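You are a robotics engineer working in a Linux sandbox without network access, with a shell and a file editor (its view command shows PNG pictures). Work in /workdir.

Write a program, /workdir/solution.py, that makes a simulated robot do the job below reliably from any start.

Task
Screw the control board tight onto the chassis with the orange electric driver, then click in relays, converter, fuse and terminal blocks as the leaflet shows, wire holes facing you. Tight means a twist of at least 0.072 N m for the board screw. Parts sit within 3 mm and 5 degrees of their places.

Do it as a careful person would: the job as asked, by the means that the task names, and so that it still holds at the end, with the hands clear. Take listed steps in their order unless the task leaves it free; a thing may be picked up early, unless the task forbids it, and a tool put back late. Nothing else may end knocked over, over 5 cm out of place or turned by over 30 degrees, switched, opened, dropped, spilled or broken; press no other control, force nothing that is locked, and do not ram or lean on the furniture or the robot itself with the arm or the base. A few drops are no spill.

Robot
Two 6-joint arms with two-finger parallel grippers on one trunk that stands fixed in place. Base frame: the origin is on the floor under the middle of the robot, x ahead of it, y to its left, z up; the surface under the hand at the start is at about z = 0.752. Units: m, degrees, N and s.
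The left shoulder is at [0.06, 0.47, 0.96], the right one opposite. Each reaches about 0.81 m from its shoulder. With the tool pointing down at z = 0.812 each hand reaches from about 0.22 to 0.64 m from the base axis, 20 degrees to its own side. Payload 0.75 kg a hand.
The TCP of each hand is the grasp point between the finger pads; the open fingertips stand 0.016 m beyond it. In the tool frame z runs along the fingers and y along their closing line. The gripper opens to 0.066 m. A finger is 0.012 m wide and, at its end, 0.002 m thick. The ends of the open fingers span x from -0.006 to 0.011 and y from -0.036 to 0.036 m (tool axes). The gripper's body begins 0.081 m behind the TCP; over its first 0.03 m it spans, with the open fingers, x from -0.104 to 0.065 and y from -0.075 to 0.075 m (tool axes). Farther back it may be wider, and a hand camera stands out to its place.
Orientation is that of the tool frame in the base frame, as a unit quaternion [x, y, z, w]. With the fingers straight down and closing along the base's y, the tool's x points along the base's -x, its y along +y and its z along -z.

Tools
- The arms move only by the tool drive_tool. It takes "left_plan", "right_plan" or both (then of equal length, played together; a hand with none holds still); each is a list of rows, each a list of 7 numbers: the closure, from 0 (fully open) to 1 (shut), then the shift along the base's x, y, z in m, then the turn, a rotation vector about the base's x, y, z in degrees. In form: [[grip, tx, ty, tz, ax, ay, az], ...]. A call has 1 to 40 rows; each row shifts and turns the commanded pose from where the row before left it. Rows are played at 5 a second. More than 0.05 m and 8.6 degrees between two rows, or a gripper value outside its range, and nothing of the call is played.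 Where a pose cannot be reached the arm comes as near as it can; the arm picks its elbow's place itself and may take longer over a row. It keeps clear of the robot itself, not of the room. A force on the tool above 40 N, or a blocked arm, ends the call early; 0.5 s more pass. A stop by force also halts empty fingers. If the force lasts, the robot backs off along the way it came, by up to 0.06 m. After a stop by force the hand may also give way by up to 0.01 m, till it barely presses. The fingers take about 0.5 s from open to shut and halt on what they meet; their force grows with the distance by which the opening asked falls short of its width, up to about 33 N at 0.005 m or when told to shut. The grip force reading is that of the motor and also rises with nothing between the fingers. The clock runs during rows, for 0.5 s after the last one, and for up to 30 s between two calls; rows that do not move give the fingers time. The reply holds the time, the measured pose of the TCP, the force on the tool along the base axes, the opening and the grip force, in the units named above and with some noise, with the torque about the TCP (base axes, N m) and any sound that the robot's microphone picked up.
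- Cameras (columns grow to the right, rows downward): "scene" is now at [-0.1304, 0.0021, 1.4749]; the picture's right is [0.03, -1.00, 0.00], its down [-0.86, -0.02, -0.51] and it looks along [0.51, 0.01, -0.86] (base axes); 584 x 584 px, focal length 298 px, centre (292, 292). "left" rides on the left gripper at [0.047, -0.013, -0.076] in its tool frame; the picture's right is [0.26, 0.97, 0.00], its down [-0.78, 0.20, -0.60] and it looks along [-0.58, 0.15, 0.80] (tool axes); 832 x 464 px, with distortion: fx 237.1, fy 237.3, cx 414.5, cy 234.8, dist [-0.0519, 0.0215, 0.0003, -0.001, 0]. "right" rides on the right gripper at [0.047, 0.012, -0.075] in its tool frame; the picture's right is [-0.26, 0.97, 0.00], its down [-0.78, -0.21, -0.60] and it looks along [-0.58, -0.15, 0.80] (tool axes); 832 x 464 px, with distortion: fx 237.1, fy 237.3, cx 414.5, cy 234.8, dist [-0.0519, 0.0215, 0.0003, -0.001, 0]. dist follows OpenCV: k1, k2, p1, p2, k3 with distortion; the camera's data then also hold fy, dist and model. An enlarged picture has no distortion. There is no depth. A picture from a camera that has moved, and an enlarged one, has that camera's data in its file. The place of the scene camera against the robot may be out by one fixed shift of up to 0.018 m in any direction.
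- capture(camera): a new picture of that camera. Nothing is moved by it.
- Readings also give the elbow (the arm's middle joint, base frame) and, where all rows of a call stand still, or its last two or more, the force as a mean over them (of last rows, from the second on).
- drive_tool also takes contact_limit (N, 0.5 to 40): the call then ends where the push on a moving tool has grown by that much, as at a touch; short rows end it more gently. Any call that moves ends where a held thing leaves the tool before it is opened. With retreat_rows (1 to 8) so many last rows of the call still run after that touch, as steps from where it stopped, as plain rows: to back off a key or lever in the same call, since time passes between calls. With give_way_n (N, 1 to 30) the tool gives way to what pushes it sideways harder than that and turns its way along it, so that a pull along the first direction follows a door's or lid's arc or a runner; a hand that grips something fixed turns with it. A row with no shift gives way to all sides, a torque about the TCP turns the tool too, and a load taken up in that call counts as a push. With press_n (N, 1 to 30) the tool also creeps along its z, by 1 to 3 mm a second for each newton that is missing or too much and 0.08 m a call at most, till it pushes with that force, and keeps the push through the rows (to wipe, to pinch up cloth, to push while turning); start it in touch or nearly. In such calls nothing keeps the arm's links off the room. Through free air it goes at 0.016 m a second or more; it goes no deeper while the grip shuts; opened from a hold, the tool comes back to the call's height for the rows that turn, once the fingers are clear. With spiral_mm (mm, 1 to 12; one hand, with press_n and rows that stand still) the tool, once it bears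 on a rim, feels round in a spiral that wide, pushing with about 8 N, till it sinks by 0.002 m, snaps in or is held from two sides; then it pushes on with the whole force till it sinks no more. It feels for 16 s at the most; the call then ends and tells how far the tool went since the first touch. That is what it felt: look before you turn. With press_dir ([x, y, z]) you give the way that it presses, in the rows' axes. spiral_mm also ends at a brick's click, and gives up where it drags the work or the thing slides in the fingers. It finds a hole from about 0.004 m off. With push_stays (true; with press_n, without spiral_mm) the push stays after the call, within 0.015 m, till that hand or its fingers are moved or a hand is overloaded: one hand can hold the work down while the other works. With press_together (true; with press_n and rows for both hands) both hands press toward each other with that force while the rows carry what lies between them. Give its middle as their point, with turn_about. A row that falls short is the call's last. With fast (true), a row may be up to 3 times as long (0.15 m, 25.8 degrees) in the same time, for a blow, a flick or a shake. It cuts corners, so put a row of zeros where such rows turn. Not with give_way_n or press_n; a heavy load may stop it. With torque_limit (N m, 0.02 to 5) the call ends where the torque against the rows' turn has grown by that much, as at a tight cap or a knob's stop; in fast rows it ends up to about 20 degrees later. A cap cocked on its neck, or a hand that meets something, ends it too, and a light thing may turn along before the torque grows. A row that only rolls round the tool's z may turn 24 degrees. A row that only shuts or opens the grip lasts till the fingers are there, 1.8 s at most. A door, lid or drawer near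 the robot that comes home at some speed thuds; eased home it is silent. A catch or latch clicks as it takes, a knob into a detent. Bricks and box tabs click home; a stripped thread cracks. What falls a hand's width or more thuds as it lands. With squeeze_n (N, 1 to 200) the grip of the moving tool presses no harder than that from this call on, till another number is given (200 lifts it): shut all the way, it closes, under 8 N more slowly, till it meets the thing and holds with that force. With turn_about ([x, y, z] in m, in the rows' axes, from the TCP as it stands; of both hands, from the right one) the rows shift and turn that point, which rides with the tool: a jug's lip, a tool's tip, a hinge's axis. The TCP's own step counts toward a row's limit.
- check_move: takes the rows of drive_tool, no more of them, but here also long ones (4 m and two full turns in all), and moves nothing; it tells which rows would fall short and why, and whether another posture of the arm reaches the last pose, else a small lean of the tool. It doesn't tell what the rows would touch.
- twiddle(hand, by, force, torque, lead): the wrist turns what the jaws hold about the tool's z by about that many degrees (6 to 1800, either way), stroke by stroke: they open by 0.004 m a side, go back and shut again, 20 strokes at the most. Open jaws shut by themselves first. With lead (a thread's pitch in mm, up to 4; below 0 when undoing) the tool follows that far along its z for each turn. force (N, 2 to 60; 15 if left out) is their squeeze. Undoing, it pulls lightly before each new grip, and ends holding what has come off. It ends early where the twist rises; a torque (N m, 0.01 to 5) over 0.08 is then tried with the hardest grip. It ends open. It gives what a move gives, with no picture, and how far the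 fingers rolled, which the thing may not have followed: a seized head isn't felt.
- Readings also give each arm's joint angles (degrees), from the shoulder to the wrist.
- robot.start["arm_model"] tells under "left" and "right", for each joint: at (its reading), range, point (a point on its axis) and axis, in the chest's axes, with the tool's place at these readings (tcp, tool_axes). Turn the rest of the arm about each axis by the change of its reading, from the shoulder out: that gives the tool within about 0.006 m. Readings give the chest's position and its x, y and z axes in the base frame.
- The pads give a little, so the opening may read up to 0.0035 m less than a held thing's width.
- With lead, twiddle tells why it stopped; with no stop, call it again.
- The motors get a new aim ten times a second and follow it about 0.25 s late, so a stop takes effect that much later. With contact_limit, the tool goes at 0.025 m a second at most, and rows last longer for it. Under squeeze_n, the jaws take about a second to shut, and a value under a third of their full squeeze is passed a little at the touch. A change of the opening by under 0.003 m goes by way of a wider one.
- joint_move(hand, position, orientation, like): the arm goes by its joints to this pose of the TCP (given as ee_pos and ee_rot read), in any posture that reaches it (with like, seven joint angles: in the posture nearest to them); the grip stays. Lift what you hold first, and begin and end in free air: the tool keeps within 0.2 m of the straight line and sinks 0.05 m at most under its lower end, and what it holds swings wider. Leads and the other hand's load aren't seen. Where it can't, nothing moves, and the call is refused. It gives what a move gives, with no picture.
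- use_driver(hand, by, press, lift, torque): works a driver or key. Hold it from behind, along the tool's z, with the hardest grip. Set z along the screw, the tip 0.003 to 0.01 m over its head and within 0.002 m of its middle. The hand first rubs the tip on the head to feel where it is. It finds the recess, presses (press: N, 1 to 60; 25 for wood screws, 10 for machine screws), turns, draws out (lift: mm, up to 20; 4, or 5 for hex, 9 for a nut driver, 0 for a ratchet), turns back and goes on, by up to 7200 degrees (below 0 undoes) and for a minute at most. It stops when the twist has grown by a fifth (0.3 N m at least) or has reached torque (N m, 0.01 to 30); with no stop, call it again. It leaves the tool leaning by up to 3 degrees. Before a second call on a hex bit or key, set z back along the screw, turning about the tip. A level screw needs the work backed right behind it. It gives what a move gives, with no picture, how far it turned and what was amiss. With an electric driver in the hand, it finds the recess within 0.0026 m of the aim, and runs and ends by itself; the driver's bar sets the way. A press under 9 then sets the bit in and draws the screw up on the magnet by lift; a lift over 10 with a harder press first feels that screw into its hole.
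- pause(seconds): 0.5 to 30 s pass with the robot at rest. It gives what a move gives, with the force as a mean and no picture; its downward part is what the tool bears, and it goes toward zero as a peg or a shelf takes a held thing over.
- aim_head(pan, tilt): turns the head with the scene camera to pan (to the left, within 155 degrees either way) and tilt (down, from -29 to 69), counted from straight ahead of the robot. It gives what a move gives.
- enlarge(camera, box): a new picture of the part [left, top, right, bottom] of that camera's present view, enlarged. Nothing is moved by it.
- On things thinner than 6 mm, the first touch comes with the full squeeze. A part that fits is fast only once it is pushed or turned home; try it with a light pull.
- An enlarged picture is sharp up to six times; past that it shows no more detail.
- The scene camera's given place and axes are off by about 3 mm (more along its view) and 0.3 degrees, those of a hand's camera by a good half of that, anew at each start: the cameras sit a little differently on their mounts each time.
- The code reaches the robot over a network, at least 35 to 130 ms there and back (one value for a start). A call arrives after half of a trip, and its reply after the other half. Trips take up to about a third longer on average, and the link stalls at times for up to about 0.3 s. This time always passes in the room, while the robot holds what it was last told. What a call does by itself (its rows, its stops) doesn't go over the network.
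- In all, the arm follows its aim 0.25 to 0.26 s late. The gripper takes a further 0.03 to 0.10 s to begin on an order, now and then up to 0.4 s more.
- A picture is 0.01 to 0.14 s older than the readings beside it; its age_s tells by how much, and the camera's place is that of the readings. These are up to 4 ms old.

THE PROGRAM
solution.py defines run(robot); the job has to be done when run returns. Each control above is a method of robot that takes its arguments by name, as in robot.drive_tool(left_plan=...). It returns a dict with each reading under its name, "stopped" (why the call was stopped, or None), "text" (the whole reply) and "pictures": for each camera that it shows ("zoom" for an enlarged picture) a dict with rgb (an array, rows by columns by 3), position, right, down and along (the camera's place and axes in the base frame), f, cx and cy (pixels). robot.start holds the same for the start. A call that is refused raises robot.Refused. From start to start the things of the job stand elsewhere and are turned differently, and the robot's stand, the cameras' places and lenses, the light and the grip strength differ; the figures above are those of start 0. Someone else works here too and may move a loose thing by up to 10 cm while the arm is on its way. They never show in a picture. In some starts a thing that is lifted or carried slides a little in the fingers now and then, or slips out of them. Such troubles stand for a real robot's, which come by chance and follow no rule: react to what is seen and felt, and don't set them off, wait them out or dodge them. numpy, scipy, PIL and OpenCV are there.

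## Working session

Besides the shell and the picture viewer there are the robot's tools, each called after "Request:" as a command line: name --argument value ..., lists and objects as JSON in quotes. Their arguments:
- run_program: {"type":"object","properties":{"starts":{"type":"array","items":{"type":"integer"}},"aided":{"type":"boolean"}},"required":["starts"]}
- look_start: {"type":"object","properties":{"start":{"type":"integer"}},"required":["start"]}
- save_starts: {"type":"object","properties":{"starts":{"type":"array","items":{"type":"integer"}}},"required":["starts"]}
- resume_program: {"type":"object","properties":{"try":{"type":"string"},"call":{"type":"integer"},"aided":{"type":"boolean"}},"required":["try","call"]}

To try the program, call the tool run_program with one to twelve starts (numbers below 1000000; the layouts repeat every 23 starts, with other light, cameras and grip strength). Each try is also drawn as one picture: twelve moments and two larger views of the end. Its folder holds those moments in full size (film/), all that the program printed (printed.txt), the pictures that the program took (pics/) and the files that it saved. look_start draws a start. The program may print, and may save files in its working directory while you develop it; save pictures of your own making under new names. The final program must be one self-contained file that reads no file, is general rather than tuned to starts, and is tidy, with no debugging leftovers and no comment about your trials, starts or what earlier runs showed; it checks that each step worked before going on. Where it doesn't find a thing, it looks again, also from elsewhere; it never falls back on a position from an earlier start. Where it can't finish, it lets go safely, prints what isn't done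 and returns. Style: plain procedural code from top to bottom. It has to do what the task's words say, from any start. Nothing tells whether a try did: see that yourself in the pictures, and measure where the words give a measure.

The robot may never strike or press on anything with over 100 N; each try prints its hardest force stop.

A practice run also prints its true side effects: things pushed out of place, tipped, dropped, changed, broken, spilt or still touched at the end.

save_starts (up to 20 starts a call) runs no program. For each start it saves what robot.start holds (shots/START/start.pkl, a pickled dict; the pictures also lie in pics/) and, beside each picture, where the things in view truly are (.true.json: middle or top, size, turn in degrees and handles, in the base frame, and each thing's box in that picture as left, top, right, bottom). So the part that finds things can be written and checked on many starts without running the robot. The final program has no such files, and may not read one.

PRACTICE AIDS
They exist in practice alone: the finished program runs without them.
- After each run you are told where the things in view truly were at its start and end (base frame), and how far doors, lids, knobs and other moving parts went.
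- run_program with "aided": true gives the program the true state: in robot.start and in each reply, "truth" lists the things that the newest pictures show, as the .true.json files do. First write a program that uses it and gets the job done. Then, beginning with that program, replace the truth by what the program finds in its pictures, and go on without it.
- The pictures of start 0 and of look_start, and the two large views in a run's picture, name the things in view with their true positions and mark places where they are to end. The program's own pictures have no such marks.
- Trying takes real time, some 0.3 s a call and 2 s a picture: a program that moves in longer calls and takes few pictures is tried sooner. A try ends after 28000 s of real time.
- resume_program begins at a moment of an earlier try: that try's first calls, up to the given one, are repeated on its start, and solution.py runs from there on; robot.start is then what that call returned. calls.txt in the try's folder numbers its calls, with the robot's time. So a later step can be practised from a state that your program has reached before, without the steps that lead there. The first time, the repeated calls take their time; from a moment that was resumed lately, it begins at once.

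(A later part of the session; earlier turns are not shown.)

Request:
run_program --starts '[0,2,4,17]' --aided true

```text
start 0: the program ran to its end; ended at 271 s after 199 calls; force stops 0; side effects: none; picture: runs/019_start0/film.png
truly, at the start (base frame, m): control board middle [0.374, 0.239, 0.775], turned -86.0 degrees; board screw middle [0.487, -0.31, 0.75], turned 18.0 degrees; board screw middle [0.313, -0.168, 0.75], turned 0.0 degrees; board screw middle [0.329, -0.235, 0.75], turned 98.0 degrees; board screw middle [0.499, -0.431, 0.75], turned 150.0 degrees; blue relay middle [0.425, 0.432, 0.757], turned 49.0 degrees; yellow relay middle [0.588, 0.327, 0.761], turned -63.0 degrees; yellow relay middle [0.499, 0.501, 0.757], turned -95.0 degrees; blue relay middle [0.273, -0.005, 0.757], turned 63.0 degrees; white converter middle [0.594, 0.108, 0.749], turned 131.0 degrees; red fuse carrier middle [0.702, 0.248, 0.753], turned -32.0 degrees; grey terminal block middle [0.561, -0.081, 0.751], turned -171.0 degrees; green terminal block middle [0.376, -0.221, 0.751], turned 4.0 degrees; orange terminal block middle [0.589, -0.192, 0.751], turned -65.0 degrees; control chassis middle [0.43, -0.05, 0.765], turned -90.0 degrees; electric cross screwdriver middle [0.574, -0.338, 0.899], turned -90.0 degrees
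truly, at the end (base frame, m): control board middle [0.43, -0.05, 0.785], turned -90.0 degrees; board screw middle [0.367, 0.05, 0.77], turned 44.0 degrees; board screw middle [0.367, -0.15, 0.77], turned 60.0 degrees; board screw middle [0.493, 0.05, 0.77], turned 99.0 degrees; board screw middle [0.493, -0.15, 0.77], turned 30.0 degrees; blue relay middle [0.425, 0.432, 0.757], turned 49.0 degrees; yellow relay middle [0.588, 0.327, 0.761], turned -63.0 degrees; yellow relay middle [0.499, 0.501, 0.757], turned -95.0 degrees; blue relay middle [0.273, -0.005, 0.757], turned 63.0 degrees; white converter middle [0.594, 0.108, 0.749], turned 131.0 degrees; red fuse carrier middle [0.702, 0.248, 0.753], turned -32.0 degrees; grey terminal block middle [0.561, -0.081, 0.751], turned -171.0 degrees; green terminal block middle [0.376, -0.221, 0.751], turned 4.0 degrees; orange terminal block middle [0.589, -0.192, 0.751], turned -65.0 degrees; cross screwdriver middle [0.575, -0.424, 0.841], turned -90.0 degrees
truly, parts that move: way bar (green end pushed in: it drives in; red: o slides from -5 (shut) to 5 (open) mm: 5 at the start, 5 to 5 on the way, 5 at the end; electric cross screwdriver shaft turns from 0 (shut) to 360 (open) degrees: -0 at the start, -0 to -0 on the way, -0 at the end
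done 9 of 9

start 2: the program ran to its end; ended at 437 s after 343 calls; force stops 1, the hardest at 45 N; side effects: none; picture: runs/019_start2/film.png
truly, at the start (base frame, m): control board middle [0.351, 0.364, 0.775], turned -96.0 degrees; board screw middle [0.389, -0.276, 0.747], turned 98.0 degrees; board screw middle [0.262, -0.013, 0.75], turned 18.0 degrees; board screw middle [0.574, -0.07, 0.75], turned -171.0 degrees; blue relay middle [0.57, 0.473, 0.761], turned 161.0 degrees; yellow relay middle [0.51, 0.415, 0.761], turned 159.0 degrees; yellow relay middle [0.566, 0.252, 0.757], turned 103.0 degrees; blue relay middle [0.597, -0.001, 0.757], turned -41.0 degrees; white converter middle [0.425, 0.638, 0.749], turned -74.0 degrees; red fuse carrier middle [0.605, 0.175, 0.753], turned 163.0 degrees; grey terminal block middle [0.302, -0.048, 0.751], turned 101.0 degrees; green terminal block middle [0.296, -0.378, 0.751], turned 133.0 degrees; orange terminal block middle [0.359, -0.106, 0.751], turned -35.0 degrees; control chassis middle [0.43, 0.1, 0.765], turned -90.0 degrees; electric cross screwdriver middle [0.574, -0.187, 0.899], turned -90.0 degrees; way bar (green end pushed in: it drives in; red: o middle [0.569, -0.187, 0.848], slid to 0.005 (shut -0.005, open 0.005)
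truly, at the end (base frame, m): control board middle [0.43, 0.101, 0.785], turned -90.0 degrees; blue relay middle [0.57, 0.473, 0.761], turned 161.0 degrees; yellow relay middle [0.51, 0.415, 0.761], turned 159.0 degrees; yellow relay middle [0.566, 0.252, 0.757], turned 103.0 degrees; blue relay middle [0.597, -0.001, 0.757], turned -41.0 degrees; white converter middle [0.425, 0.638, 0.749], turned -74.0 degrees; red fuse carrier middle [0.605, 0.175, 0.753], turned 163.0 degrees; grey terminal block middle [0.302, -0.048, 0.751], turned 101.0 degrees; green terminal block middle [0.296, -0.378, 0.751], turned 133.0 degrees; orange terminal block middle [0.359, -0.106, 0.751], turned -35.0 degrees; board rest middle [0.351, 0.364, 0.75], turned -96.0 degrees
truly, parts that move: way bar (green end pushed in: it drives in; red: o slides from -5 (shut) to 5 (open) mm: 5 at the start, 5 to 5 on the way, 5 at the end; electric cross screwdriver shaft turns from 0 (shut) to 360 (open) degrees: -0 at the start, -0 to -0 on the way, -0 at the end
done 7 of 9
While trying to set a screw at (-63, 100): the screw isn't where it was seen
While trying to set a screw at (63, -100): the screw isn't where the hand left it
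While trying to set a screw at (63, -100): the screw doesn't go down its hole
While trying to set a screw at (63, -100): the fingers didn't close on the screw as they should
While trying to set a screw at (63, -100): the screw isn't where it was seen
While trying to set a screw at (63, -100): the screw isn't where it was seen
While trying to set a screw at (63, -100): no hand can bring it to its place

start 4: the program ran to its end; ended at 257 s after 200 calls; force stops 0; side effects: none; picture: runs/019_start4/film.png
truly, at the start (base frame, m): control board middle [0.348, 0.289, 0.775], turned -86.0 degrees; board screw middle [0.575, -0.228, 0.75], turned -52.0 degrees; board screw middle [0.418, -0.474, 0.754], turned 157.0 degrees; board screw middle [0.369, -0.25, 0.75], turned 88.0 degrees; board screw middle [0.565, -0.146, 0.75], turned -111.0 degrees; blue relay middle [0.633, -0.008, 0.757], turned -93.0 degrees; yellow relay middle [0.278, 0.001, 0.757], turned 96.0 degrees; yellow relay middle [0.563, 0.228, 0.761], turned 74.0 degrees; blue relay middle [0.287, 0.124, 0.757], turned -35.0 degrees; white converter middle [0.646, 0.23, 0.749], turned -21.0 degrees; red fuse carrier middle [0.514, 0.288, 0.757], turned 160.0 degrees; grey terminal block middle [0.389, -0.519, 0.751], turned -77.0 degrees; green terminal block middle [0.294, -0.188, 0.751], turned -7.0 degrees; orange terminal block middle [0.476, -0.52, 0.751], turned -64.0 degrees; control chassis middle [0.43, -0.05, 0.765], turned -90.0 degrees; electric cross screwdriver middle [0.574, -0.338, 0.899], turned -90.0 degrees
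truly, at the end (base frame, m): control board middle [0.43, -0.05, 0.785], turned -90.0 degrees; board screw middle [0.367, -0.15, 0.77], turned -145.0 degrees; board screw middle [0.493, -0.15, 0.77], turned 90.0 degrees; blue relay middle [0.633, -0.008, 0.757], turned -93.0 degrees; yellow relay middle [0.278, 0.001, 0.757], turned 96.0 degrees; yellow relay middle [0.563, 0.228, 0.761], turned 74.0 degrees; blue relay middle [0.287, 0.124, 0.757], turned -35.0 degrees; white converter middle [0.646, 0.23, 0.749], turned -21.0 degrees; red fuse carrier middle [0.514, 0.288, 0.757], turned 160.0 degrees; grey terminal block middle [0.389, -0.519, 0.751], turned -77.0 degrees; green terminal block middle [0.294, -0.188, 0.751], turned -7.0 degrees; orange terminal block middle [0.476, -0.52, 0.751], turned -64.0 degrees; cross screwdriver middle [0.575, -0.424, 0.841], turned -90.0 degrees; terminal tray middle [0.415, -0.37, 0.744], turned -90.0 degrees
truly, parts that move: way bar (green end pushed in: it drives in; red: o slides from -5 (shut) to 5 (open) mm: 5 at the start, 5 to 5 on the way, 5 at the end; electric cross screwdriver shaft turns from 0 (shut) to 360 (open) degrees: -0 at the start, -0 to -0 on the way, -0 at the end
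done 9 of 9
While trying to set a screw at (-63, -100): the screw isn't where it was seen

start 17: the program ran to its end; ended at 412 s after 305 calls; force stops 0; side effects: none; picture: runs/019_start17/film.png
truly, at the start (base frame, m): control board middle [0.401, 0.355, 0.775], turned -75.0 degrees; board screw middle [0.356, -0.368, 0.75], turned -115.0 degrees; board screw middle [0.541, -0.235, 0.75], turned 124.0 degrees; blue relay middle [0.631, 0.078, 0.757], turned 20.0 degrees; yellow relay middle [0.602, 0.299, 0.761], turned 173.0 degrees; yellow relay middle [0.459, 0.557, 0.757], turned -83.0 degrees; blue relay middle [0.612, 0.55, 0.757], turned 130.0 degrees; white converter middle [0.58, 0.386, 0.753], turned 98.0 degrees; red fuse carrier middle [0.637, 0.18, 0.753], turned -104.0 degrees; grey terminal block middle [0.633, 0.031, 0.751], turned 113.0 degrees; green terminal block middle [0.548, -0.329, 0.751], turned -142.0 degrees; orange terminal block middle [0.315, -0.309, 0.751], turned 104.0 degrees; control chassis middle [0.48, 0.05, 0.765], turned -90.0 degrees; relay tray middle [0.611, 0.361, 0.744], turned -99.0 degrees; electric cross screwdriver middle [0.624, -0.238, 0.899], turned -90.0 degrees; terminal tray middle [0.456, -0.279, 0.744], turned -93.0 degrees
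truly, at the end (base frame, m): control board middle [0.48, 0.05, 0.785], turned -90.0 degrees; board screw middle [0.417, -0.05, 0.77], turned 105.0 degrees; blue relay middle [0.326, 0.146, 0.757], turned 30.0 degrees; yellow relay middle [0.602, 0.299, 0.761], turned 173.0 degrees; yellow relay middle [0.459, 0.557, 0.757], turned -83.0 degrees; blue relay middle [0.612, 0.55, 0.757], turned 130.0 degrees; white converter middle [0.58, 0.386, 0.753], turned 98.0 degrees; red fuse carrier middle [0.637, 0.18, 0.753], turned -104.0 degrees; grey terminal block middle [0.326, 0.214, 0.751], turned 150.0 degrees; green terminal block middle [0.548, -0.329, 0.751], turned -142.0 degrees; orange terminal block middle [0.315, -0.309, 0.751], turned 104.0 degrees; board rest middle [0.401, 0.355, 0.75], turned -75.0 degrees
truly, parts that move: way bar (green end pushed in: it drives in; red: o slides from -5 (shut) to 5 (open) mm: 5 at the start, 5 to 5 on the way, 5 at the end; electric cross screwdriver shaft turns from 0 (shut) to 360 (open) degrees: -0 at the start, -0 to -0 on the way, -0 at the end
done 9 of 9
```

```bash
cd /workdir; ls; wc -l src/*.py dev/*.py; cat build.sh; cat dev/full.py; cat dev/hooks.py
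```

```text
build.sh
dev
pics
runs
shots
solution.py
src
start0
view
    82 src/a_geo.py
   133 src/b_arm.py
   263 src/c_vis.py
   145 src/d_models.py
   193 src/e_look.py
   279 src/f_move.py
   318 src/g_find.py
   209 src/h_plan.py
   253 src/i_hand.py
   270 src/j_steps.py
   134 src/z_run.py
    24 dev/all.py
    31 dev/ba.py
    31 dev/ba2.py
    83 dev/base.py
    27 dev/e1.py
    23 dev/e10.py
    18 dev/e11.py
    34 dev/e12.py
    48 dev/e13.py
    21 dev/e2.py
    34 dev/e3.py
    39 dev/e4.py
    20 dev/e5.py
    17 dev/e6.py
    51 dev/e7.py
    23 dev/e8.py
    26 dev/e9.py
    49 dev/env.py
    24 dev/errm.py
    43 dev/fing.py
    22 dev/full.py
    54 dev/hooks.py
    25 dev/hooks0.py
    36 dev/kin.py
    86 dev/mock.py
    23 dev/models0.py
    13 dev/mont.py
     9 dev/plot.py
    15 dev/rec.py
    13 dev/sub.py
    35 dev/tfind.py
    37 dev/util.py
    47 dev/x.py
  3360 total
#!/bin/bash
# build.sh <dev script>: development build
cd /workdir && cat src/[a-z]_*.py dev/hooks.py "$@" > solution.py && python3 -c "import ast;ast.parse(open('solution.py').read())" && python3 -c "exec(open('solution.py').read())"

import traceback, json
def run(robot):
    real = sys.stdout
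    robot = begin(robot)
    cfg = json.load(open('/workdir/dev/cfg.json'))
    if robot.start['t'] > 0: job = load(robot, cfg['resume'])
    else: job = new_job(robot); job['at'] = 0
    steps = steps_of(job)[:cfg.get('upto', 99)]
    try:
        if robot.start['t'] > 0 and cfg.get('tidy'): tidy_up(job)
        while job['at'] < len(steps):
            note('STEP', job['at'], steps[job['at']][0])
            if not attempt(job, *steps[job['at']]): break
            job['at'] += 1; save(job, 'step%02d' % job['at'])
        stand_down(job)
    except Exception:
        traceback.print_exc(file=sys.stdout); save(job, 'crash')
    save(job, 'end')
    sys.stdout = real
    print('done', job['at'], 'of', len(steps))
    print(''.join([l for l in open('out.txt') if l.startswith(('While', 'Traceback'))][:8]))

import pickle, time, sys, os, glob
np.set_printoptions(precision=2, suppress=True, linewidth=220)
DEV = {'n': 0, 'k': 0, 'sk': True}
def note(*a):
    print('[%d]' % DEV['n'], *['%.3g' % x if isinstance(x, (float, np.floating)) else x for x in a])
def draw(pic, model, frame, im=None, sc=1, blockers=()):
    if im is None: im = cv2.resize(np.clip(pic['rgb'][:, :, ::-1], 0, 255).astype(np.uint8), None, fx=sc, fy=sc, interpolation=cv2.INTER_CUBIC)
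    keep, found, n, w = match_edges(pic, model, frame, 3, blockers)
    uv = project(pic, carry(frame, model['edges'][keep, AT]))
    for a, b, c in zip(uv, found, w):
        ok = c > 0.3 and norm(a - b) < 1.3
        cv2.circle(im, tuple((((a + .5) * sc - .5) * 8).round().astype(int).tolist()), 7, (255, 0, 255) if ok else (0, 0, 255), -1, cv2.LINE_AA, 3)
    return im
def sketch(job, pic, model, frame, blockers=()):
    if DEV['sk']:
        DEV['k'] += 1
        cv2.imwrite('sk_%04d_%03d.jpg' % (DEV['n'], DEV['k']), draw(pic, model, frame, blockers=blockers), [cv2.IMWRITE_JPEG_QUALITY, 85])
class Rec:
    def __init__(s, robot):
        s.robot = robot; s.start = robot.start; s.Refused = robot.Refused; s.r = robot.start; s.f = open('log2.pkl', 'wb'); s.truth = list(robot.start.get('truth', []))
    def __getattr__(s, name):
        def call(**k):
            t = time.time(); r = getattr(s.robot, name)(**k); DEV['n'] += 1
            if 'left_ee_pos' in r: s.r = r
            if r.get('truth'): s.truth = r['truth']
            pickle.dump((DEV['n'], name, k, {a: b for a, b in r.items() if a != 'pictures'}, time.time() - t), s.f); s.f.flush()
            extra = {a: b for a, b in r.items() if not a.startswith(('left', 'right', 'chest', 'head')) and 'times;' not in a and a not in ('t', 'text', 'pictures', 'truth', 'taken') and b is not None}
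            if extra: print('   #', DEV['n'], name, extra)
            return r
        return call
def save(job, tag):
    pickle.dump(({k: v for k, v in job.items() if k != 'robot'}, DEV['n']), open('job_%04d_%s.pkl' % (DEV['n'], tag.replace(' ', '_')), 'wb'))
    note('saved', tag, 't=%.0f' % job['robot'].r['t'], 'cpu=%.0f' % time.process_time())
def load(robot, pattern):
    job, DEV['n'] = pickle.load(open(sorted(glob.glob('/workdir/runs/' + pattern))[-1], 'rb'))
    job['robot'] = robot
    for t in job['things']:
        if t['kind'] in MODELS: t['model'] = MODELS[t['kind']]
    return job
def begin(robot):
    sys.stdout = open('out.txt', 'w', buffering=1)
    return Rec(robot)
def truth(robot, name, near=None, fresh=None):
    if fresh: robot.capture(camera=fresh)
    L = [t for t in robot.truth if name in t['name']] or [t for t in robot.start['truth'] if name in t['name']]
    if near is not None: L.sort(key=lambda t: norm(np.array(t['centre'])[:2] - near[:2]))
    return L[0] if L else None
def sketch_all(job, p):
    if not DEV['sk']: return
    im = None
    for t in standing(job)[1:]: im = draw(p, t['model'], t['frame'], im, 1, blockers_for(job, [t]))
    cv2.imwrite('survey_%04d.jpg' % DEV['n'], im)
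    pickle.dump(dict({k: p[k] for k in ('frame', 'f', 'centre')}, rgb=cv2.imencode('.png', np.clip(p['rgb'] / 1.3, 0, 255).astype(np.uint8))[1], free=cv2.imencode('.png', p['free'])[1]), open('survey_%04d.pkl' % DEV['n'], 'wb'))
```

```bash
cd /workdir; cat src/a_geo.py src/b_arm.py src/c_vis.py
```

```text
import cv2
import numpy as np
from scipy.spatial.transform import Rotation

cv2.setNumThreads(1)

MM = 0.001
X, Y, Z = np.eye(3)


# ------------------------------------------------------------------ poses (4 x 4 matrices)

def turn(axis, degrees):
    """Rotation matrix about a unit axis."""
    x, y, z = axis
    k = np.array([[0, -z, y], [z, 0, -x], [-y, x, 0]])
    a = np.radians(degrees)
    return np.eye(3) + np.sin(a) * k + (1 - np.cos(a)) * (k @ k)


def pose(position=(0, 0, 0), rotation=None):
    out = np.eye(4)
    out[:3, 3] = position
    if rotation is not None:
        out[:3, :3] = rotation
    return out


def inverse(frame):
    return pose(-frame[:3, :3].T @ frame[:3, 3], frame[:3, :3].T)


def carry(frame, points):
    return np.asarray(points) @ frame[:3, :3].T + frame[:3, 3]


def shifted(frame, by):
    return pose(frame[:3, 3] + by, frame[:3, :3])


def nudged(frame, twist, centre=None):
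    """The frame shifted by twist[:3] and turned by twist[3:] (radians) about centre."""
    centre = frame[:3, 3] if centre is None else centre
    rotation = cv2.Rodrigues(np.array(twist[3:], float))[0]
    return pose(rotation @ (frame[:3, 3] - centre) + centre + twist[:3], rotation @ frame[:3, :3])


def twist_between(start, end, centre=None):
    """The twist with which nudged() takes start to end."""
    centre = start[:3, 3] if centre is None else centre
    change = end @ inverse(start)
    return np.r_[carry(change, centre) - centre, Rotation.from_matrix(change[:3, :3]).as_rotvec()]


def norm(vectors):
    return np.linalg.norm(vectors, axis=-1)


def unit(vectors):
    return vectors / np.maximum(norm(vectors), 1e-12)[..., None]


def wrap(degrees, period=360):
    return (degrees + period / 2) % period - period / 2


def yaw_of(frame):
    return np.degrees(np.arctan2(frame[1, 0] - frame[0, 1], frame[0, 0] + frame[1, 1]))


def lean_of(frame):
    return np.degrees(np.arccos(np.clip(frame[2, 2], -1, 1)))


def upright(position, yaw):
    return pose(position, turn(Z, yaw))


def spread(mm, degrees):
    """Six standard deviations of a pose; each argument is one number or three."""
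    return np.r_[np.ones(3) * mm * MM, np.ones(3) * np.radians(degrees)]


# ------------------------------------------------------------------ the arms
# Joint vectors are in degrees: heading, shoulder, elbow, forearm roll, wrist pitch, wrist roll.

UPPER_ARM, FOREARM, HAND = np.array([0.06, 0, 0.3]), 0.3, 0.19975
JOINT_LOW = np.array([-170, -60, 17, -170, -100, -172])
JOINT_HIGH = np.array([170, 69.7, 165, 170, 123, 172])
JOINT_SPARE = np.array([3, 1, 6, 5, 4, 5])
JOINT_STIFFNESS = np.radians([60, 300, 230, 80, 120, 20])       # N m for each degree
# How a hand truly lies against its readings: base twist, joint offsets, sag under gravity, tool twist.
ERROR_SIGMA = np.r_[spread(9, 0.4), np.radians([0.6, 1, 1, 2, 2, 3]), np.radians([1, 1.5, 0.6, 0.6]), spread(3, 0.7)]


def new_arm(name, side, start):
    return {"name": name, "side": side, "signs": np.array([-side, 1, 1, -side, 1, -side]),
            "shoulder": np.round(np.add(start["chest position"], start["arm_model"][name]["point"][1]), 3),
            "error": np.zeros(len(ERROR_SIGMA)), "doubt": np.diag(ERROR_SIGMA ** 2), "rest": np.eye(4),
            "bias": np.zeros((2, 6)), "aim": None, "in step": False, "grip": 0.0, "gains": None,
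            "load": None, "hold": np.eye(4), "width": 0.0}


def chain(arm, q):
    """The tool frame, the six joint axes and a point on each of them."""
    waist = turn(Z, q[0])
    fore = waist @ turn(Y, q[1] + q[2])
    rolled = fore @ turn(Z, q[3])
    tool = rolled @ turn(Y, q[4]) @ turn(Z, q[5])
    elbow = arm["shoulder"] + waist @ turn(Y, q[1]) @ UPPER_ARM
    wrist = elbow + fore[:, 2] * FOREARM
    axes = np.array([Z, waist[:, 1], waist[:, 1], fore[:, 2], rolled[:, 1], tool[:, 2]])
    points = np.array([arm["shoulder"], arm["shoulder"], elbow, wrist, wrist, wrist])
    return pose(wrist + tool[:, 2] * HAND, tool), axes, points


def jacobian(arm, q, point=None):
    """Twist of a point on the hand for each radian of each joint."""
    tool, axes, points = chain(arm, q)
    return np.c_[np.cross(axes, (tool[:3, 3] if point is None else point) - points), axes].T


def gravity_levers(arm, q):
    """A measure of the arm's own weight on each joint."""
    tool, axes, points = chain(arm, q)
    elbow, wrist = points[2], points[3]
    levers = wrist + 0.09 * tool[:3, 2] - points
    levers[:3] += 0.8 * ((elbow + wrist) / 2 - points[:3])
    levers[1] += 0.6 * (elbow - points[1])
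    return (levers[:, 0] * axes[:, 1] - levers[:, 1] * axes[:, 0]) * [0, 1, 1, 10, 10, 0]


def bent(arm, q):
    error = arm["error"]
    return np.degrees(error[6:12] + np.r_[0, error[12:16], 0] * gravity_levers(arm, q))


def error_frames(arm):
    error = arm["error"]
    return nudged(np.eye(4), error[:6], arm["shoulder"]), nudged(np.eye(4), error[16:]) @ arm["rest"]


def hand_frame(arm, q=None):
    """Where the fingers truly are at these joint readings."""
    q = arm["q"] if q is None else q
    base, tool = error_frames(arm)
    return base @ chain(arm, q + bent(arm, q))[0] @ tool


def ideal_joints(arm, tool, near):
    wrist = tool[:3, 3] - tool[:3, 2] * HAND - arm["shoulder"]
    upper = norm(UPPER_ARM)
    fold = (wrist @ wrist - upper ** 2 - FOREARM ** 2) / (2 * upper * FOREARM)
    if abs(fold) > 1:
        return None
    fold, crook = np.arccos(fold), np.arctan2(UPPER_ARM[0], UPPER_ARM[2])
    rise = np.arctan2(norm(wrist[:2]), wrist[2]) - np.arctan2(FOREARM * np.sin(fold), upper + FOREARM * np.cos(fold))
    q = np.degrees([np.arctan2(wrist[1], wrist[0]), rise - crook, fold + crook])
    m = (turn(Z, q[0]) @ turn(Y, q[1] + q[2])).T @ tool[:3, :3]
    end = np.degrees([np.arctan2(m[1, 2], m[0, 2]), np.arccos(np.clip(m[2, 2], -1, 1)), np.arctan2(m[2, 1], -m[2, 0])])
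    flipped = wrap(end * [1, -1, 1] + [180, 0, 180])
    roll = 0 if near is None else near[3]
    return np.r_[q, end if abs(end[0] - roll) <= abs(flipped[0] - roll) else flipped]


def joints_for(arm, frame, near=None, spare=0):
    """The joint readings at which the fingers are truly at frame, or None if out of reach; spare (0 to 1) keeps
    some of each joint's range in hand."""
    base, tool = error_frames(arm)
    q = ideal_joints(arm, inverse(base) @ frame @ inverse(tool), near)
    if q is None:
        return None
    q = q - bent(arm, q - bent(arm, q))
    return q if np.all(np.minimum(q - JOINT_LOW, JOINT_HIGH - q) > spare * JOINT_SPARE) else None


def error_slope(arm):
    """The hand's twist for a change of each number of the arm's error."""
    frame, moves = hand_frame(arm), jacobian(arm, arm["q"])
    base = np.eye(6)
    base[:3, 3:] = np.cross(np.eye(3), frame[:3, 3] - arm["shoulder"]).T
    return np.hstack([base, moves, (moves * gravity_levers(arm, arm["q"]))[:, 1:5], np.kron(np.eye(2), frame[:3, :3])])


def learn_error(arm, seen, covariance):
    """Kalman update of the arm's error from one sighting of its true hand frame."""
    frame, slope = hand_frame(arm) @ inverse(arm["rest"]), error_slope(arm)
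    miss = twist_between(frame, seen)
    scatter = np.diag(spread(0.5, 0.15) ** 2)
    total = slope @ arm["doubt"] @ slope.T + 4 * covariance + scatter
    if miss @ np.linalg.solve(total, miss) > 60:
        return False
    gain = arm["doubt"] @ slope.T @ np.linalg.inv(total)
    arm["error"] = arm["error"] + gain @ miss
    arm["doubt"] = arm["doubt"] - gain @ slope @ arm["doubt"]
    rest = scatter @ np.linalg.solve(total, miss)
    arm["rest"] = inverse(frame) @ nudged(frame, rest)
    return True


def sharpen_joints(arm, q, tool):
    """Joint readings and the tool's reading are both rounded; together they tell more."""
    grain = spread(0.1, 0.035)
    rows = np.vstack([jacobian(arm, q) / grain[:, None], np.eye(6) / np.radians(0.05)])
    miss = np.r_[twist_between(chain(arm, q)[0], tool) / grain, np.zeros(6)]
    return q + np.degrees(np.linalg.lstsq(rows, miss, rcond=None)[0])


def take_readings(job, reply):
    for arm in job["arms"]:
        name = arm["name"]
        tool = pose(reply[name + "_ee_pos"], Rotation.from_quat(reply[name + "_ee_rot"]).as_matrix())
        arm["q"] = sharpen_joints(arm, np.delete(reply[name + "_joint angles"], 2) * arm["signs"], tool)
        arm["opening"], arm["force"] = reply[name + "_opening"], np.array(reply[name + "_contact_force"])
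    return reply

# ------------------------------------------------------------------ fitting edge models to pictures
# An edge model is an array with one row for each sample point on an edge of a thing.

AT, ALONG, INWARD, FACE_A, FACE_B, TONE = (slice(i, i + 3) for i in range(0, 18, 3))
LIGHT, CREASE, SPAN = 18, 19, 20


def tone(rgb):
    """Brightness and two opponent colours, on a logarithmic scale."""
    mix = np.array([[1 / 3, 1 / 3, 1 / 3], [0.707, -0.707, 0], [0.408, 0.408, -0.816]], np.float32)
    return np.log(np.asarray(rgb, np.float32) + 14) @ mix.T


def edge_rows(points, along, inward, face_a, face_b, colour, length, crease=0):
    rows = np.zeros((len(points), 21))
    rows[:, AT], rows[:, ALONG], rows[:, INWARD] = points, along, inward
    rows[:, FACE_A], rows[:, FACE_B] = face_a, face_b
    rows[:, TONE], rows[:, LIGHT] = tone(COLOURS[colour][0]), COLOURS[colour][1]
    rows[:, CREASE], rows[:, SPAN] = crease, length / max(len(points), 1)
    return rows


def line_edge(start, end, inward, face_a, face_b, colour, count, crease=0):
    start, end = np.asarray(start, float), np.asarray(end, float)
    points = start + np.outer((np.arange(count) + 0.75) / (count + 0.5), end - start)
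    return edge_rows(points, unit(end - start), inward, face_a, face_b, colour, norm(end - start), crease)


def rectangle_edges(centre, size, colour, count, inside=1, axes=(X, Y, Z)):
    """A flat rectangle of that colour; with inside -1, a window in that colour."""
    rows = []
    for i in (0, 1):
        for side in (-1, 1):
            middle, half = centre + side * axes[i] * size[i] / 2, axes[1 - i] * size[1 - i] / 2
            rows.append(line_edge(middle - half, middle + half, -side * inside * axes[i],
                                  axes[2], axes[2], colour, count))
    return np.vstack(rows)


def circle_edges(centre, radius, colour, count, inside=1):
    angles = np.arange(count) * 2 * np.pi / count
    outward = np.c_[np.cos(angles), np.sin(angles), np.zeros(count)]
    return edge_rows(centre + radius * outward, np.cross(Z, outward), -inside * outward, Z, Z, colour,
                     2 * np.pi * radius)


def box_edges(foot, size, colour, count, crease=0):
    """The twelve edges of a box that stands with the middle of its bottom at foot."""
    axes, rows = np.eye(3), []
    for i, j, k in ((0, 1, 2), (1, 2, 0), (2, 0, 1)):
        for a in (-1, 1):
            for b in (-1, 1):
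                middle = foot + (Z * size[2] + a * axes[i] * size[i] + b * axes[j] * size[j]) / 2
                half = axes[k] * size[k] / 2
                rows.append(line_edge(middle - half, middle + half, -a * axes[i] - b * axes[j], a * axes[i],
                                      b * axes[j], colour, np.resize(count, 3)[k], crease))
    return np.vstack(rows)


def turned_edges(profile, colour, count, flat=0.0, sides=24):
    """The outline of a body turned from (radius, height) pairs; flat draws it out to a rounded square."""
    angles = (np.arange(2 * sides) + 1) * np.pi / sides
    around = np.c_[np.cos(angles), np.sin(angles), 0 * angles]
    outward, before, after = around[::2], np.roll(around[1::2], 1, 0), around[1::2]
    profile = np.asarray(profile) * MM
    slopes = unit(np.diff(profile, axis=0))
    rings = [np.sign(outward) * flat + outward * r + Z * z for r, z in profile]
    rows = []
    for i, (dr, dz) in enumerate(slopes):
        normal = outward * dz - Z * dr
        length = norm(profile[i + 1] - profile[i])
        steps = round(count * length / np.ptp(profile[:, 1])) if abs(dz) > 0.1 else 0
        for share in (np.arange(steps) + 0.5) / max(steps, 1):
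            rows.append(edge_rows(rings[i] * (1 - share) + rings[i + 1] * share, outward * dr + Z * dz, -normal,
                                  before * dz - Z * dr, after * dz - Z * dr, colour, sides * length / steps))
        if i:
            below = outward * slopes[i - 1, 1] - Z * slopes[i - 1, 0]
            rows.append(edge_rows(rings[i], np.cross(Z, outward), -normal - below, normal, below, colour,
                                  2 * np.pi * profile[i, 0]))
            for way in (X, Y, -X, -Y) if flat else ():
                a, b = way * dz - Z * dr, way * slopes[i - 1, 1] - Z * slopes[i - 1, 0]
                middle, half = way * (flat + profile[i, 0]) + Z * profile[i, 1], np.cross(Z, way) * flat
                rows.append(line_edge(middle - half, middle + half, -a - b, a, b, colour, count // 3))
    return np.vstack(rows)


def moved_edges(edges, frame):
    edges = edges.copy()
    edges[:, AT] = carry(frame, edges[:, AT])
    for columns in (ALONG, INWARD, FACE_A, FACE_B):
        edges[:, columns] = edges[:, columns] @ frame[:3, :3].T
    return edges


def solid(foot, size, frame=None):
    """A box as its centre frame and half sizes; foot is the middle of its bottom."""
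    centre = pose(np.asarray(foot, float) + Z * size[2] / 2)
    return (centre if frame is None else frame @ centre), np.asarray(size, float) / 2


def placed(solids, frame):
    return [(frame @ centre, half) for centre, half in solids]


def project(picture, points):
    local = (np.asarray(points) - picture["frame"][:3, 3]) @ picture["frame"][:3, :3]
    return local[..., :2] / np.maximum(local[..., 2:], 1e-3) * picture["f"] + picture["centre"]


def rays(picture, pixels):
    flat = (np.asarray(pixels, float) - picture["centre"]) / picture["f"]
    return unit(np.concatenate([flat, np.ones_like(flat[..., :1])], -1) @ picture["frame"][:3, :3].T)


def on_level(picture, pixels, height):
    """Where the pixels' rays meet a level plane."""
    eye, way = picture["frame"][:3, 3], rays(picture, pixels)
    return eye + way * ((height - eye[2]) / np.minimum(way[..., 2:], -1e-3))


def sample(image, pixels):
    flat = np.asarray(pixels, np.float32).reshape(-1, 2)
    padded = np.resize(flat, (-(-len(flat) // 1024), 1024, 2))
    values = cv2.remap(image, padded, None, cv2.INTER_LINEAR, borderMode=cv2.BORDER_CONSTANT)
    return values.reshape((-1,) + image.shape[2:])[:len(flat)].reshape(np.shape(pixels)[:-1] + image.shape[2:])


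def packed(solids):
    return np.reshape([centre for centre, _ in solids], (-1, 4, 4)), np.reshape([half for _, half in solids], (-1, 3))


def hidden(eye, points, solids):
    """Which points have one of the solids between them and the eye."""
    if not len(points):
        return np.zeros(0, bool)
    centres, halves = packed(solids)
    middle = points.mean(0)
    near = norm(np.cross(centres[:, :3, 3] - middle, unit(eye - middle))) < norm(halves) + norm(points - middle).max()
    centres, halves = centres[near], halves[near, None]
    start = (points - centres[:, None, :3, 3]) @ centres[:, :3, :3]
    way = (eye - points) @ centres[:, :3, :3] + 1e-12
    a, b = (-halves - start) / way, (halves - start) / way
    enter = np.maximum(np.minimum(a, b).max(-1), 0)
    return ((np.minimum(np.maximum(a, b).min(-1), 1) - enter) * norm(way) > 0.3 * MM).any(0)


def visible_edges(picture, model, frame, blockers=()):
    """The model's samples that the picture shows, their outward normals in it, and which are creases."""
    edges, eye = model["edges"], picture["frame"][:3, 3]
    view = unit(carry(inverse(frame), eye) - edges[:, AT])
    a, b = (view * edges[:, FACE_A]).sum(1), (view * edges[:, FACE_B]).sum(1)
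    flat = (edges[:, FACE_A] == edges[:, FACE_B]).all(1)
    crease = ~flat & (np.minimum(a, b) > 0.2) & (edges[:, CREASE] > 0)
    points = carry(frame, edges[:, AT])
    pixels = project(picture, points)
    along = (project(picture, carry(frame, edges[:, AT] + 1e-4 * edges[:, ALONG])) - pixels) / 1e-4
    apart = np.arange(len(edges)) * 0.618 % 1 < norm(along) * edges[:, SPAN] / 3.5
    facing = np.where(flat, a > 0.15, crease | (a * b < 0))
    keep = np.flatnonzero(facing & apart & (sample(picture["free"], pixels) > 250))
    keep = keep[~hidden(eye, points[keep], placed(model.get("solids", []), frame) + list(blockers))]
    edges, pixels, along = edges[keep], pixels[keep], unit(along[keep])
    inward = project(picture, carry(frame, edges[:, AT] + 1e-4 * edges[:, INWARD])) - pixels
    normals = along[:, ::-1] * [1, -1]
    return keep, normals * -np.sign((normals * inward).sum(1))[:, None], crease[keep]


def edge_strength(edges, inner, outer, backdrop):
    """How much nearer to an edge's own colour its inner side is than its outer side. Bare metal has no colour of its
    own: there it counts how much more the inner side stands out from the backdrop."""
    scale = np.stack([edges[..., LIGHT], 1 + 0 * edges[..., LIGHT], 1 + 0 * edges[..., LIGHT]], -1)
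    coloured = norm((outer - edges[..., TONE]) * scale) - norm((inner - edges[..., TONE]) * scale)
    return np.where(edges[..., LIGHT] > 0, coloured, norm(inner - backdrop) - norm(outer - backdrop))


def match_edges(picture, model, frame, reach, blockers=()):
    """For each visible sample, the nearest fitting edge within reach (pixels) along its normal."""
    keep, normals, crease = visible_edges(picture, model, frame, blockers)
    if not len(keep):
        return keep, np.zeros((0, 2)), normals, np.zeros(0)
    edges = model["edges"][keep]
    pixels = project(picture, carry(frame, edges[:, AT]))
    steps = np.arange(-reach - 4, reach + 4.1)
    line = pixels[:, None] + steps[:, None] * normals[:, None]
    sideways = normals[:, None, ::-1] * [1.2, -1.2]
    profile = sample(picture["rgb"], np.stack([line - sideways, line, line + sideways])).mean(0)
    tones = tone(profile)
    inner, outer = tones[:, 2:-6], tones[:, 6:-2]
    shade = np.abs(inner - outer)[..., 0] * np.exp(-(norm((outer - inner)[..., 1:]) / 0.3) ** 2)
    strength = np.where(crease[:, None], shade, edge_strength(edges[:, None], inner, outer, tones[:, -1:]))
    slope = norm(profile[:, 2:] - profile[:, :-2])
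    peak = (slope[:, 3:-3] >= slope[:, 2:-4]) & (slope[:, 3:-3] >= slope[:, 4:-2])
    score = np.tanh(strength / 0.35) * peak * np.exp(-0.5 * (steps[4:-4] / reach) ** 2)
    best, row = score.argmax(1), np.arange(len(keep))
    window = slope[row[:, None], best[:, None] + np.arange(1, 6)]
    window = np.clip(np.minimum(window, window[:, 2:3]) - 0.4 * window[:, 2:3], 1e-9, None)
    offset = steps[4:-4][best] + window @ np.arange(-2, 3) / window.sum(1)
    weight = np.clip((score[row, best] - 0.12) / 0.25, 0, 1)
    return keep, pixels + offset[:, None] * normals, normals, weight


def fit(pictures, model, frame, sigma, reaches=(10, 6, 4, 3), blockers=(), centre=None, prior=None):
    """Refine a thing's frame in one or more pictures; sigma tells how far it may lie from the prior."""
    prior = frame if prior is None else prior
    centre = prior[:3, 3] if centre is None else centre
    information = np.diag(sigma ** -2.0)
    for reach in reaches:
        matches = [match_edges(picture, model, frame, reach, blockers) for picture in pictures]
        weight = np.concatenate([match[3] for match in matches])
        for cut in (reach, reach / 2, reach / 4):
            rows, misses = [], []
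            for picture, (keep, found, normals, _) in zip(pictures, matches):
                points = carry(frame, model["edges"][keep, AT])
                local = carry(inverse(picture["frame"]), points)
                pull = np.c_[normals, -(normals * local[:, :2]).sum(1) / local[:, 2]] * picture["f"] / local[:, 2:]
                pull = pull @ picture["frame"][:3, :3].T
                rows.append(np.c_[pull, np.cross(points - centre, pull)])
                misses.append(((found - project(picture, points)) * normals).sum(1))
            rows, miss = np.vstack(rows), np.concatenate(misses)
            trust = weight / (1 + (miss / cut) ** 2) ** 2 / max(1, cut) ** 2
            total = rows.T @ (rows * trust[:, None]) + information
            pull = rows.T @ (trust * miss) - information @ twist_between(prior, frame, centre)
            frame = nudged(frame, np.linalg.solve(total, pull), centre)
    hits = int(((np.abs(miss) < 1.3) & (weight > 0.3)).sum())
    return {"frame": frame, "hits": hits, "shown": len(miss), "share": hits / max(len(miss), 1),
            "covariance": np.linalg.inv(total)}


def rank_frames(picture, model, frames, blur, blockers=()):
    """A coarse score for each of many frames that all show the thing much as the first does."""
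    keep, normals, crease = visible_edges(picture, model, frames[0], blockers)
    some = np.flatnonzero(~crease)[::max(1, len(keep) // 250)]
    if not len(some):
        return np.zeros(len(frames))
    edges, normals, frames = model["edges"][keep[some]], normals[some], np.asarray(frames)
    if ("soft", blur) not in picture:
        picture["soft", blur] = cv2.GaussianBlur(tone(picture["rgb"]), (0, 0), blur * 0.6)
    pixels = project(picture, edges[:, AT] @ frames[:, :3, :3].transpose(0, 2, 1) + frames[:, None, :3, 3])
    sides = [sample(picture["soft", blur], pixels + side * blur * normals) for side in (-1, 1, 2.5)]
    free = sample(picture["free"], pixels) > 250
    return (np.tanh(edge_strength(edges, *sides) / 0.35) * free).mean(1)


def search(pictures, model, frame, sigma, blockers=(), centre=None, tries=3):
    """Like fit, for a thing that may lie many pixels from where it is expected."""
    centre = frame[:3, 3] if centre is None else centre
    twists = np.vstack([np.zeros(6), np.random.default_rng(0).normal(size=(3000, 6)) * sigma * 1.2])
    frames = np.tile(np.eye(4), (len(twists), 1, 1))
    frames[:, :3, :3] = Rotation.from_rotvec(twists[:, 3:]).as_matrix()
    frames[:, :3, 3] = centre + twists[:, :3]
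    frames = frames @ shifted(frame, -centre)
    scores, widest = np.zeros(len(frames)), 2
    for picture in pictures:
        shown = model["edges"][visible_edges(picture, model, frame, blockers)[0][::5], AT]
        if len(shown):
            pixels = np.array([project(picture, carry(other, shown)) for other in frames[:20]])
            blur = int(np.clip(np.median(norm(pixels - pixels[0])) / 3.5, 2, 9))
            scores += rank_frames(picture, model, frames, blur, blockers)
            widest = max(widest, blur)
    reaches = (2 * widest + 2, widest + 4, widest + 2, 4, 3)
    fits = [fit(pictures, model, frames[i], sigma, reaches, blockers, centre, frame)
            for i in np.argsort(-scores)[:tries]]
    return max(fits, key=lambda found: found["hits"])
```

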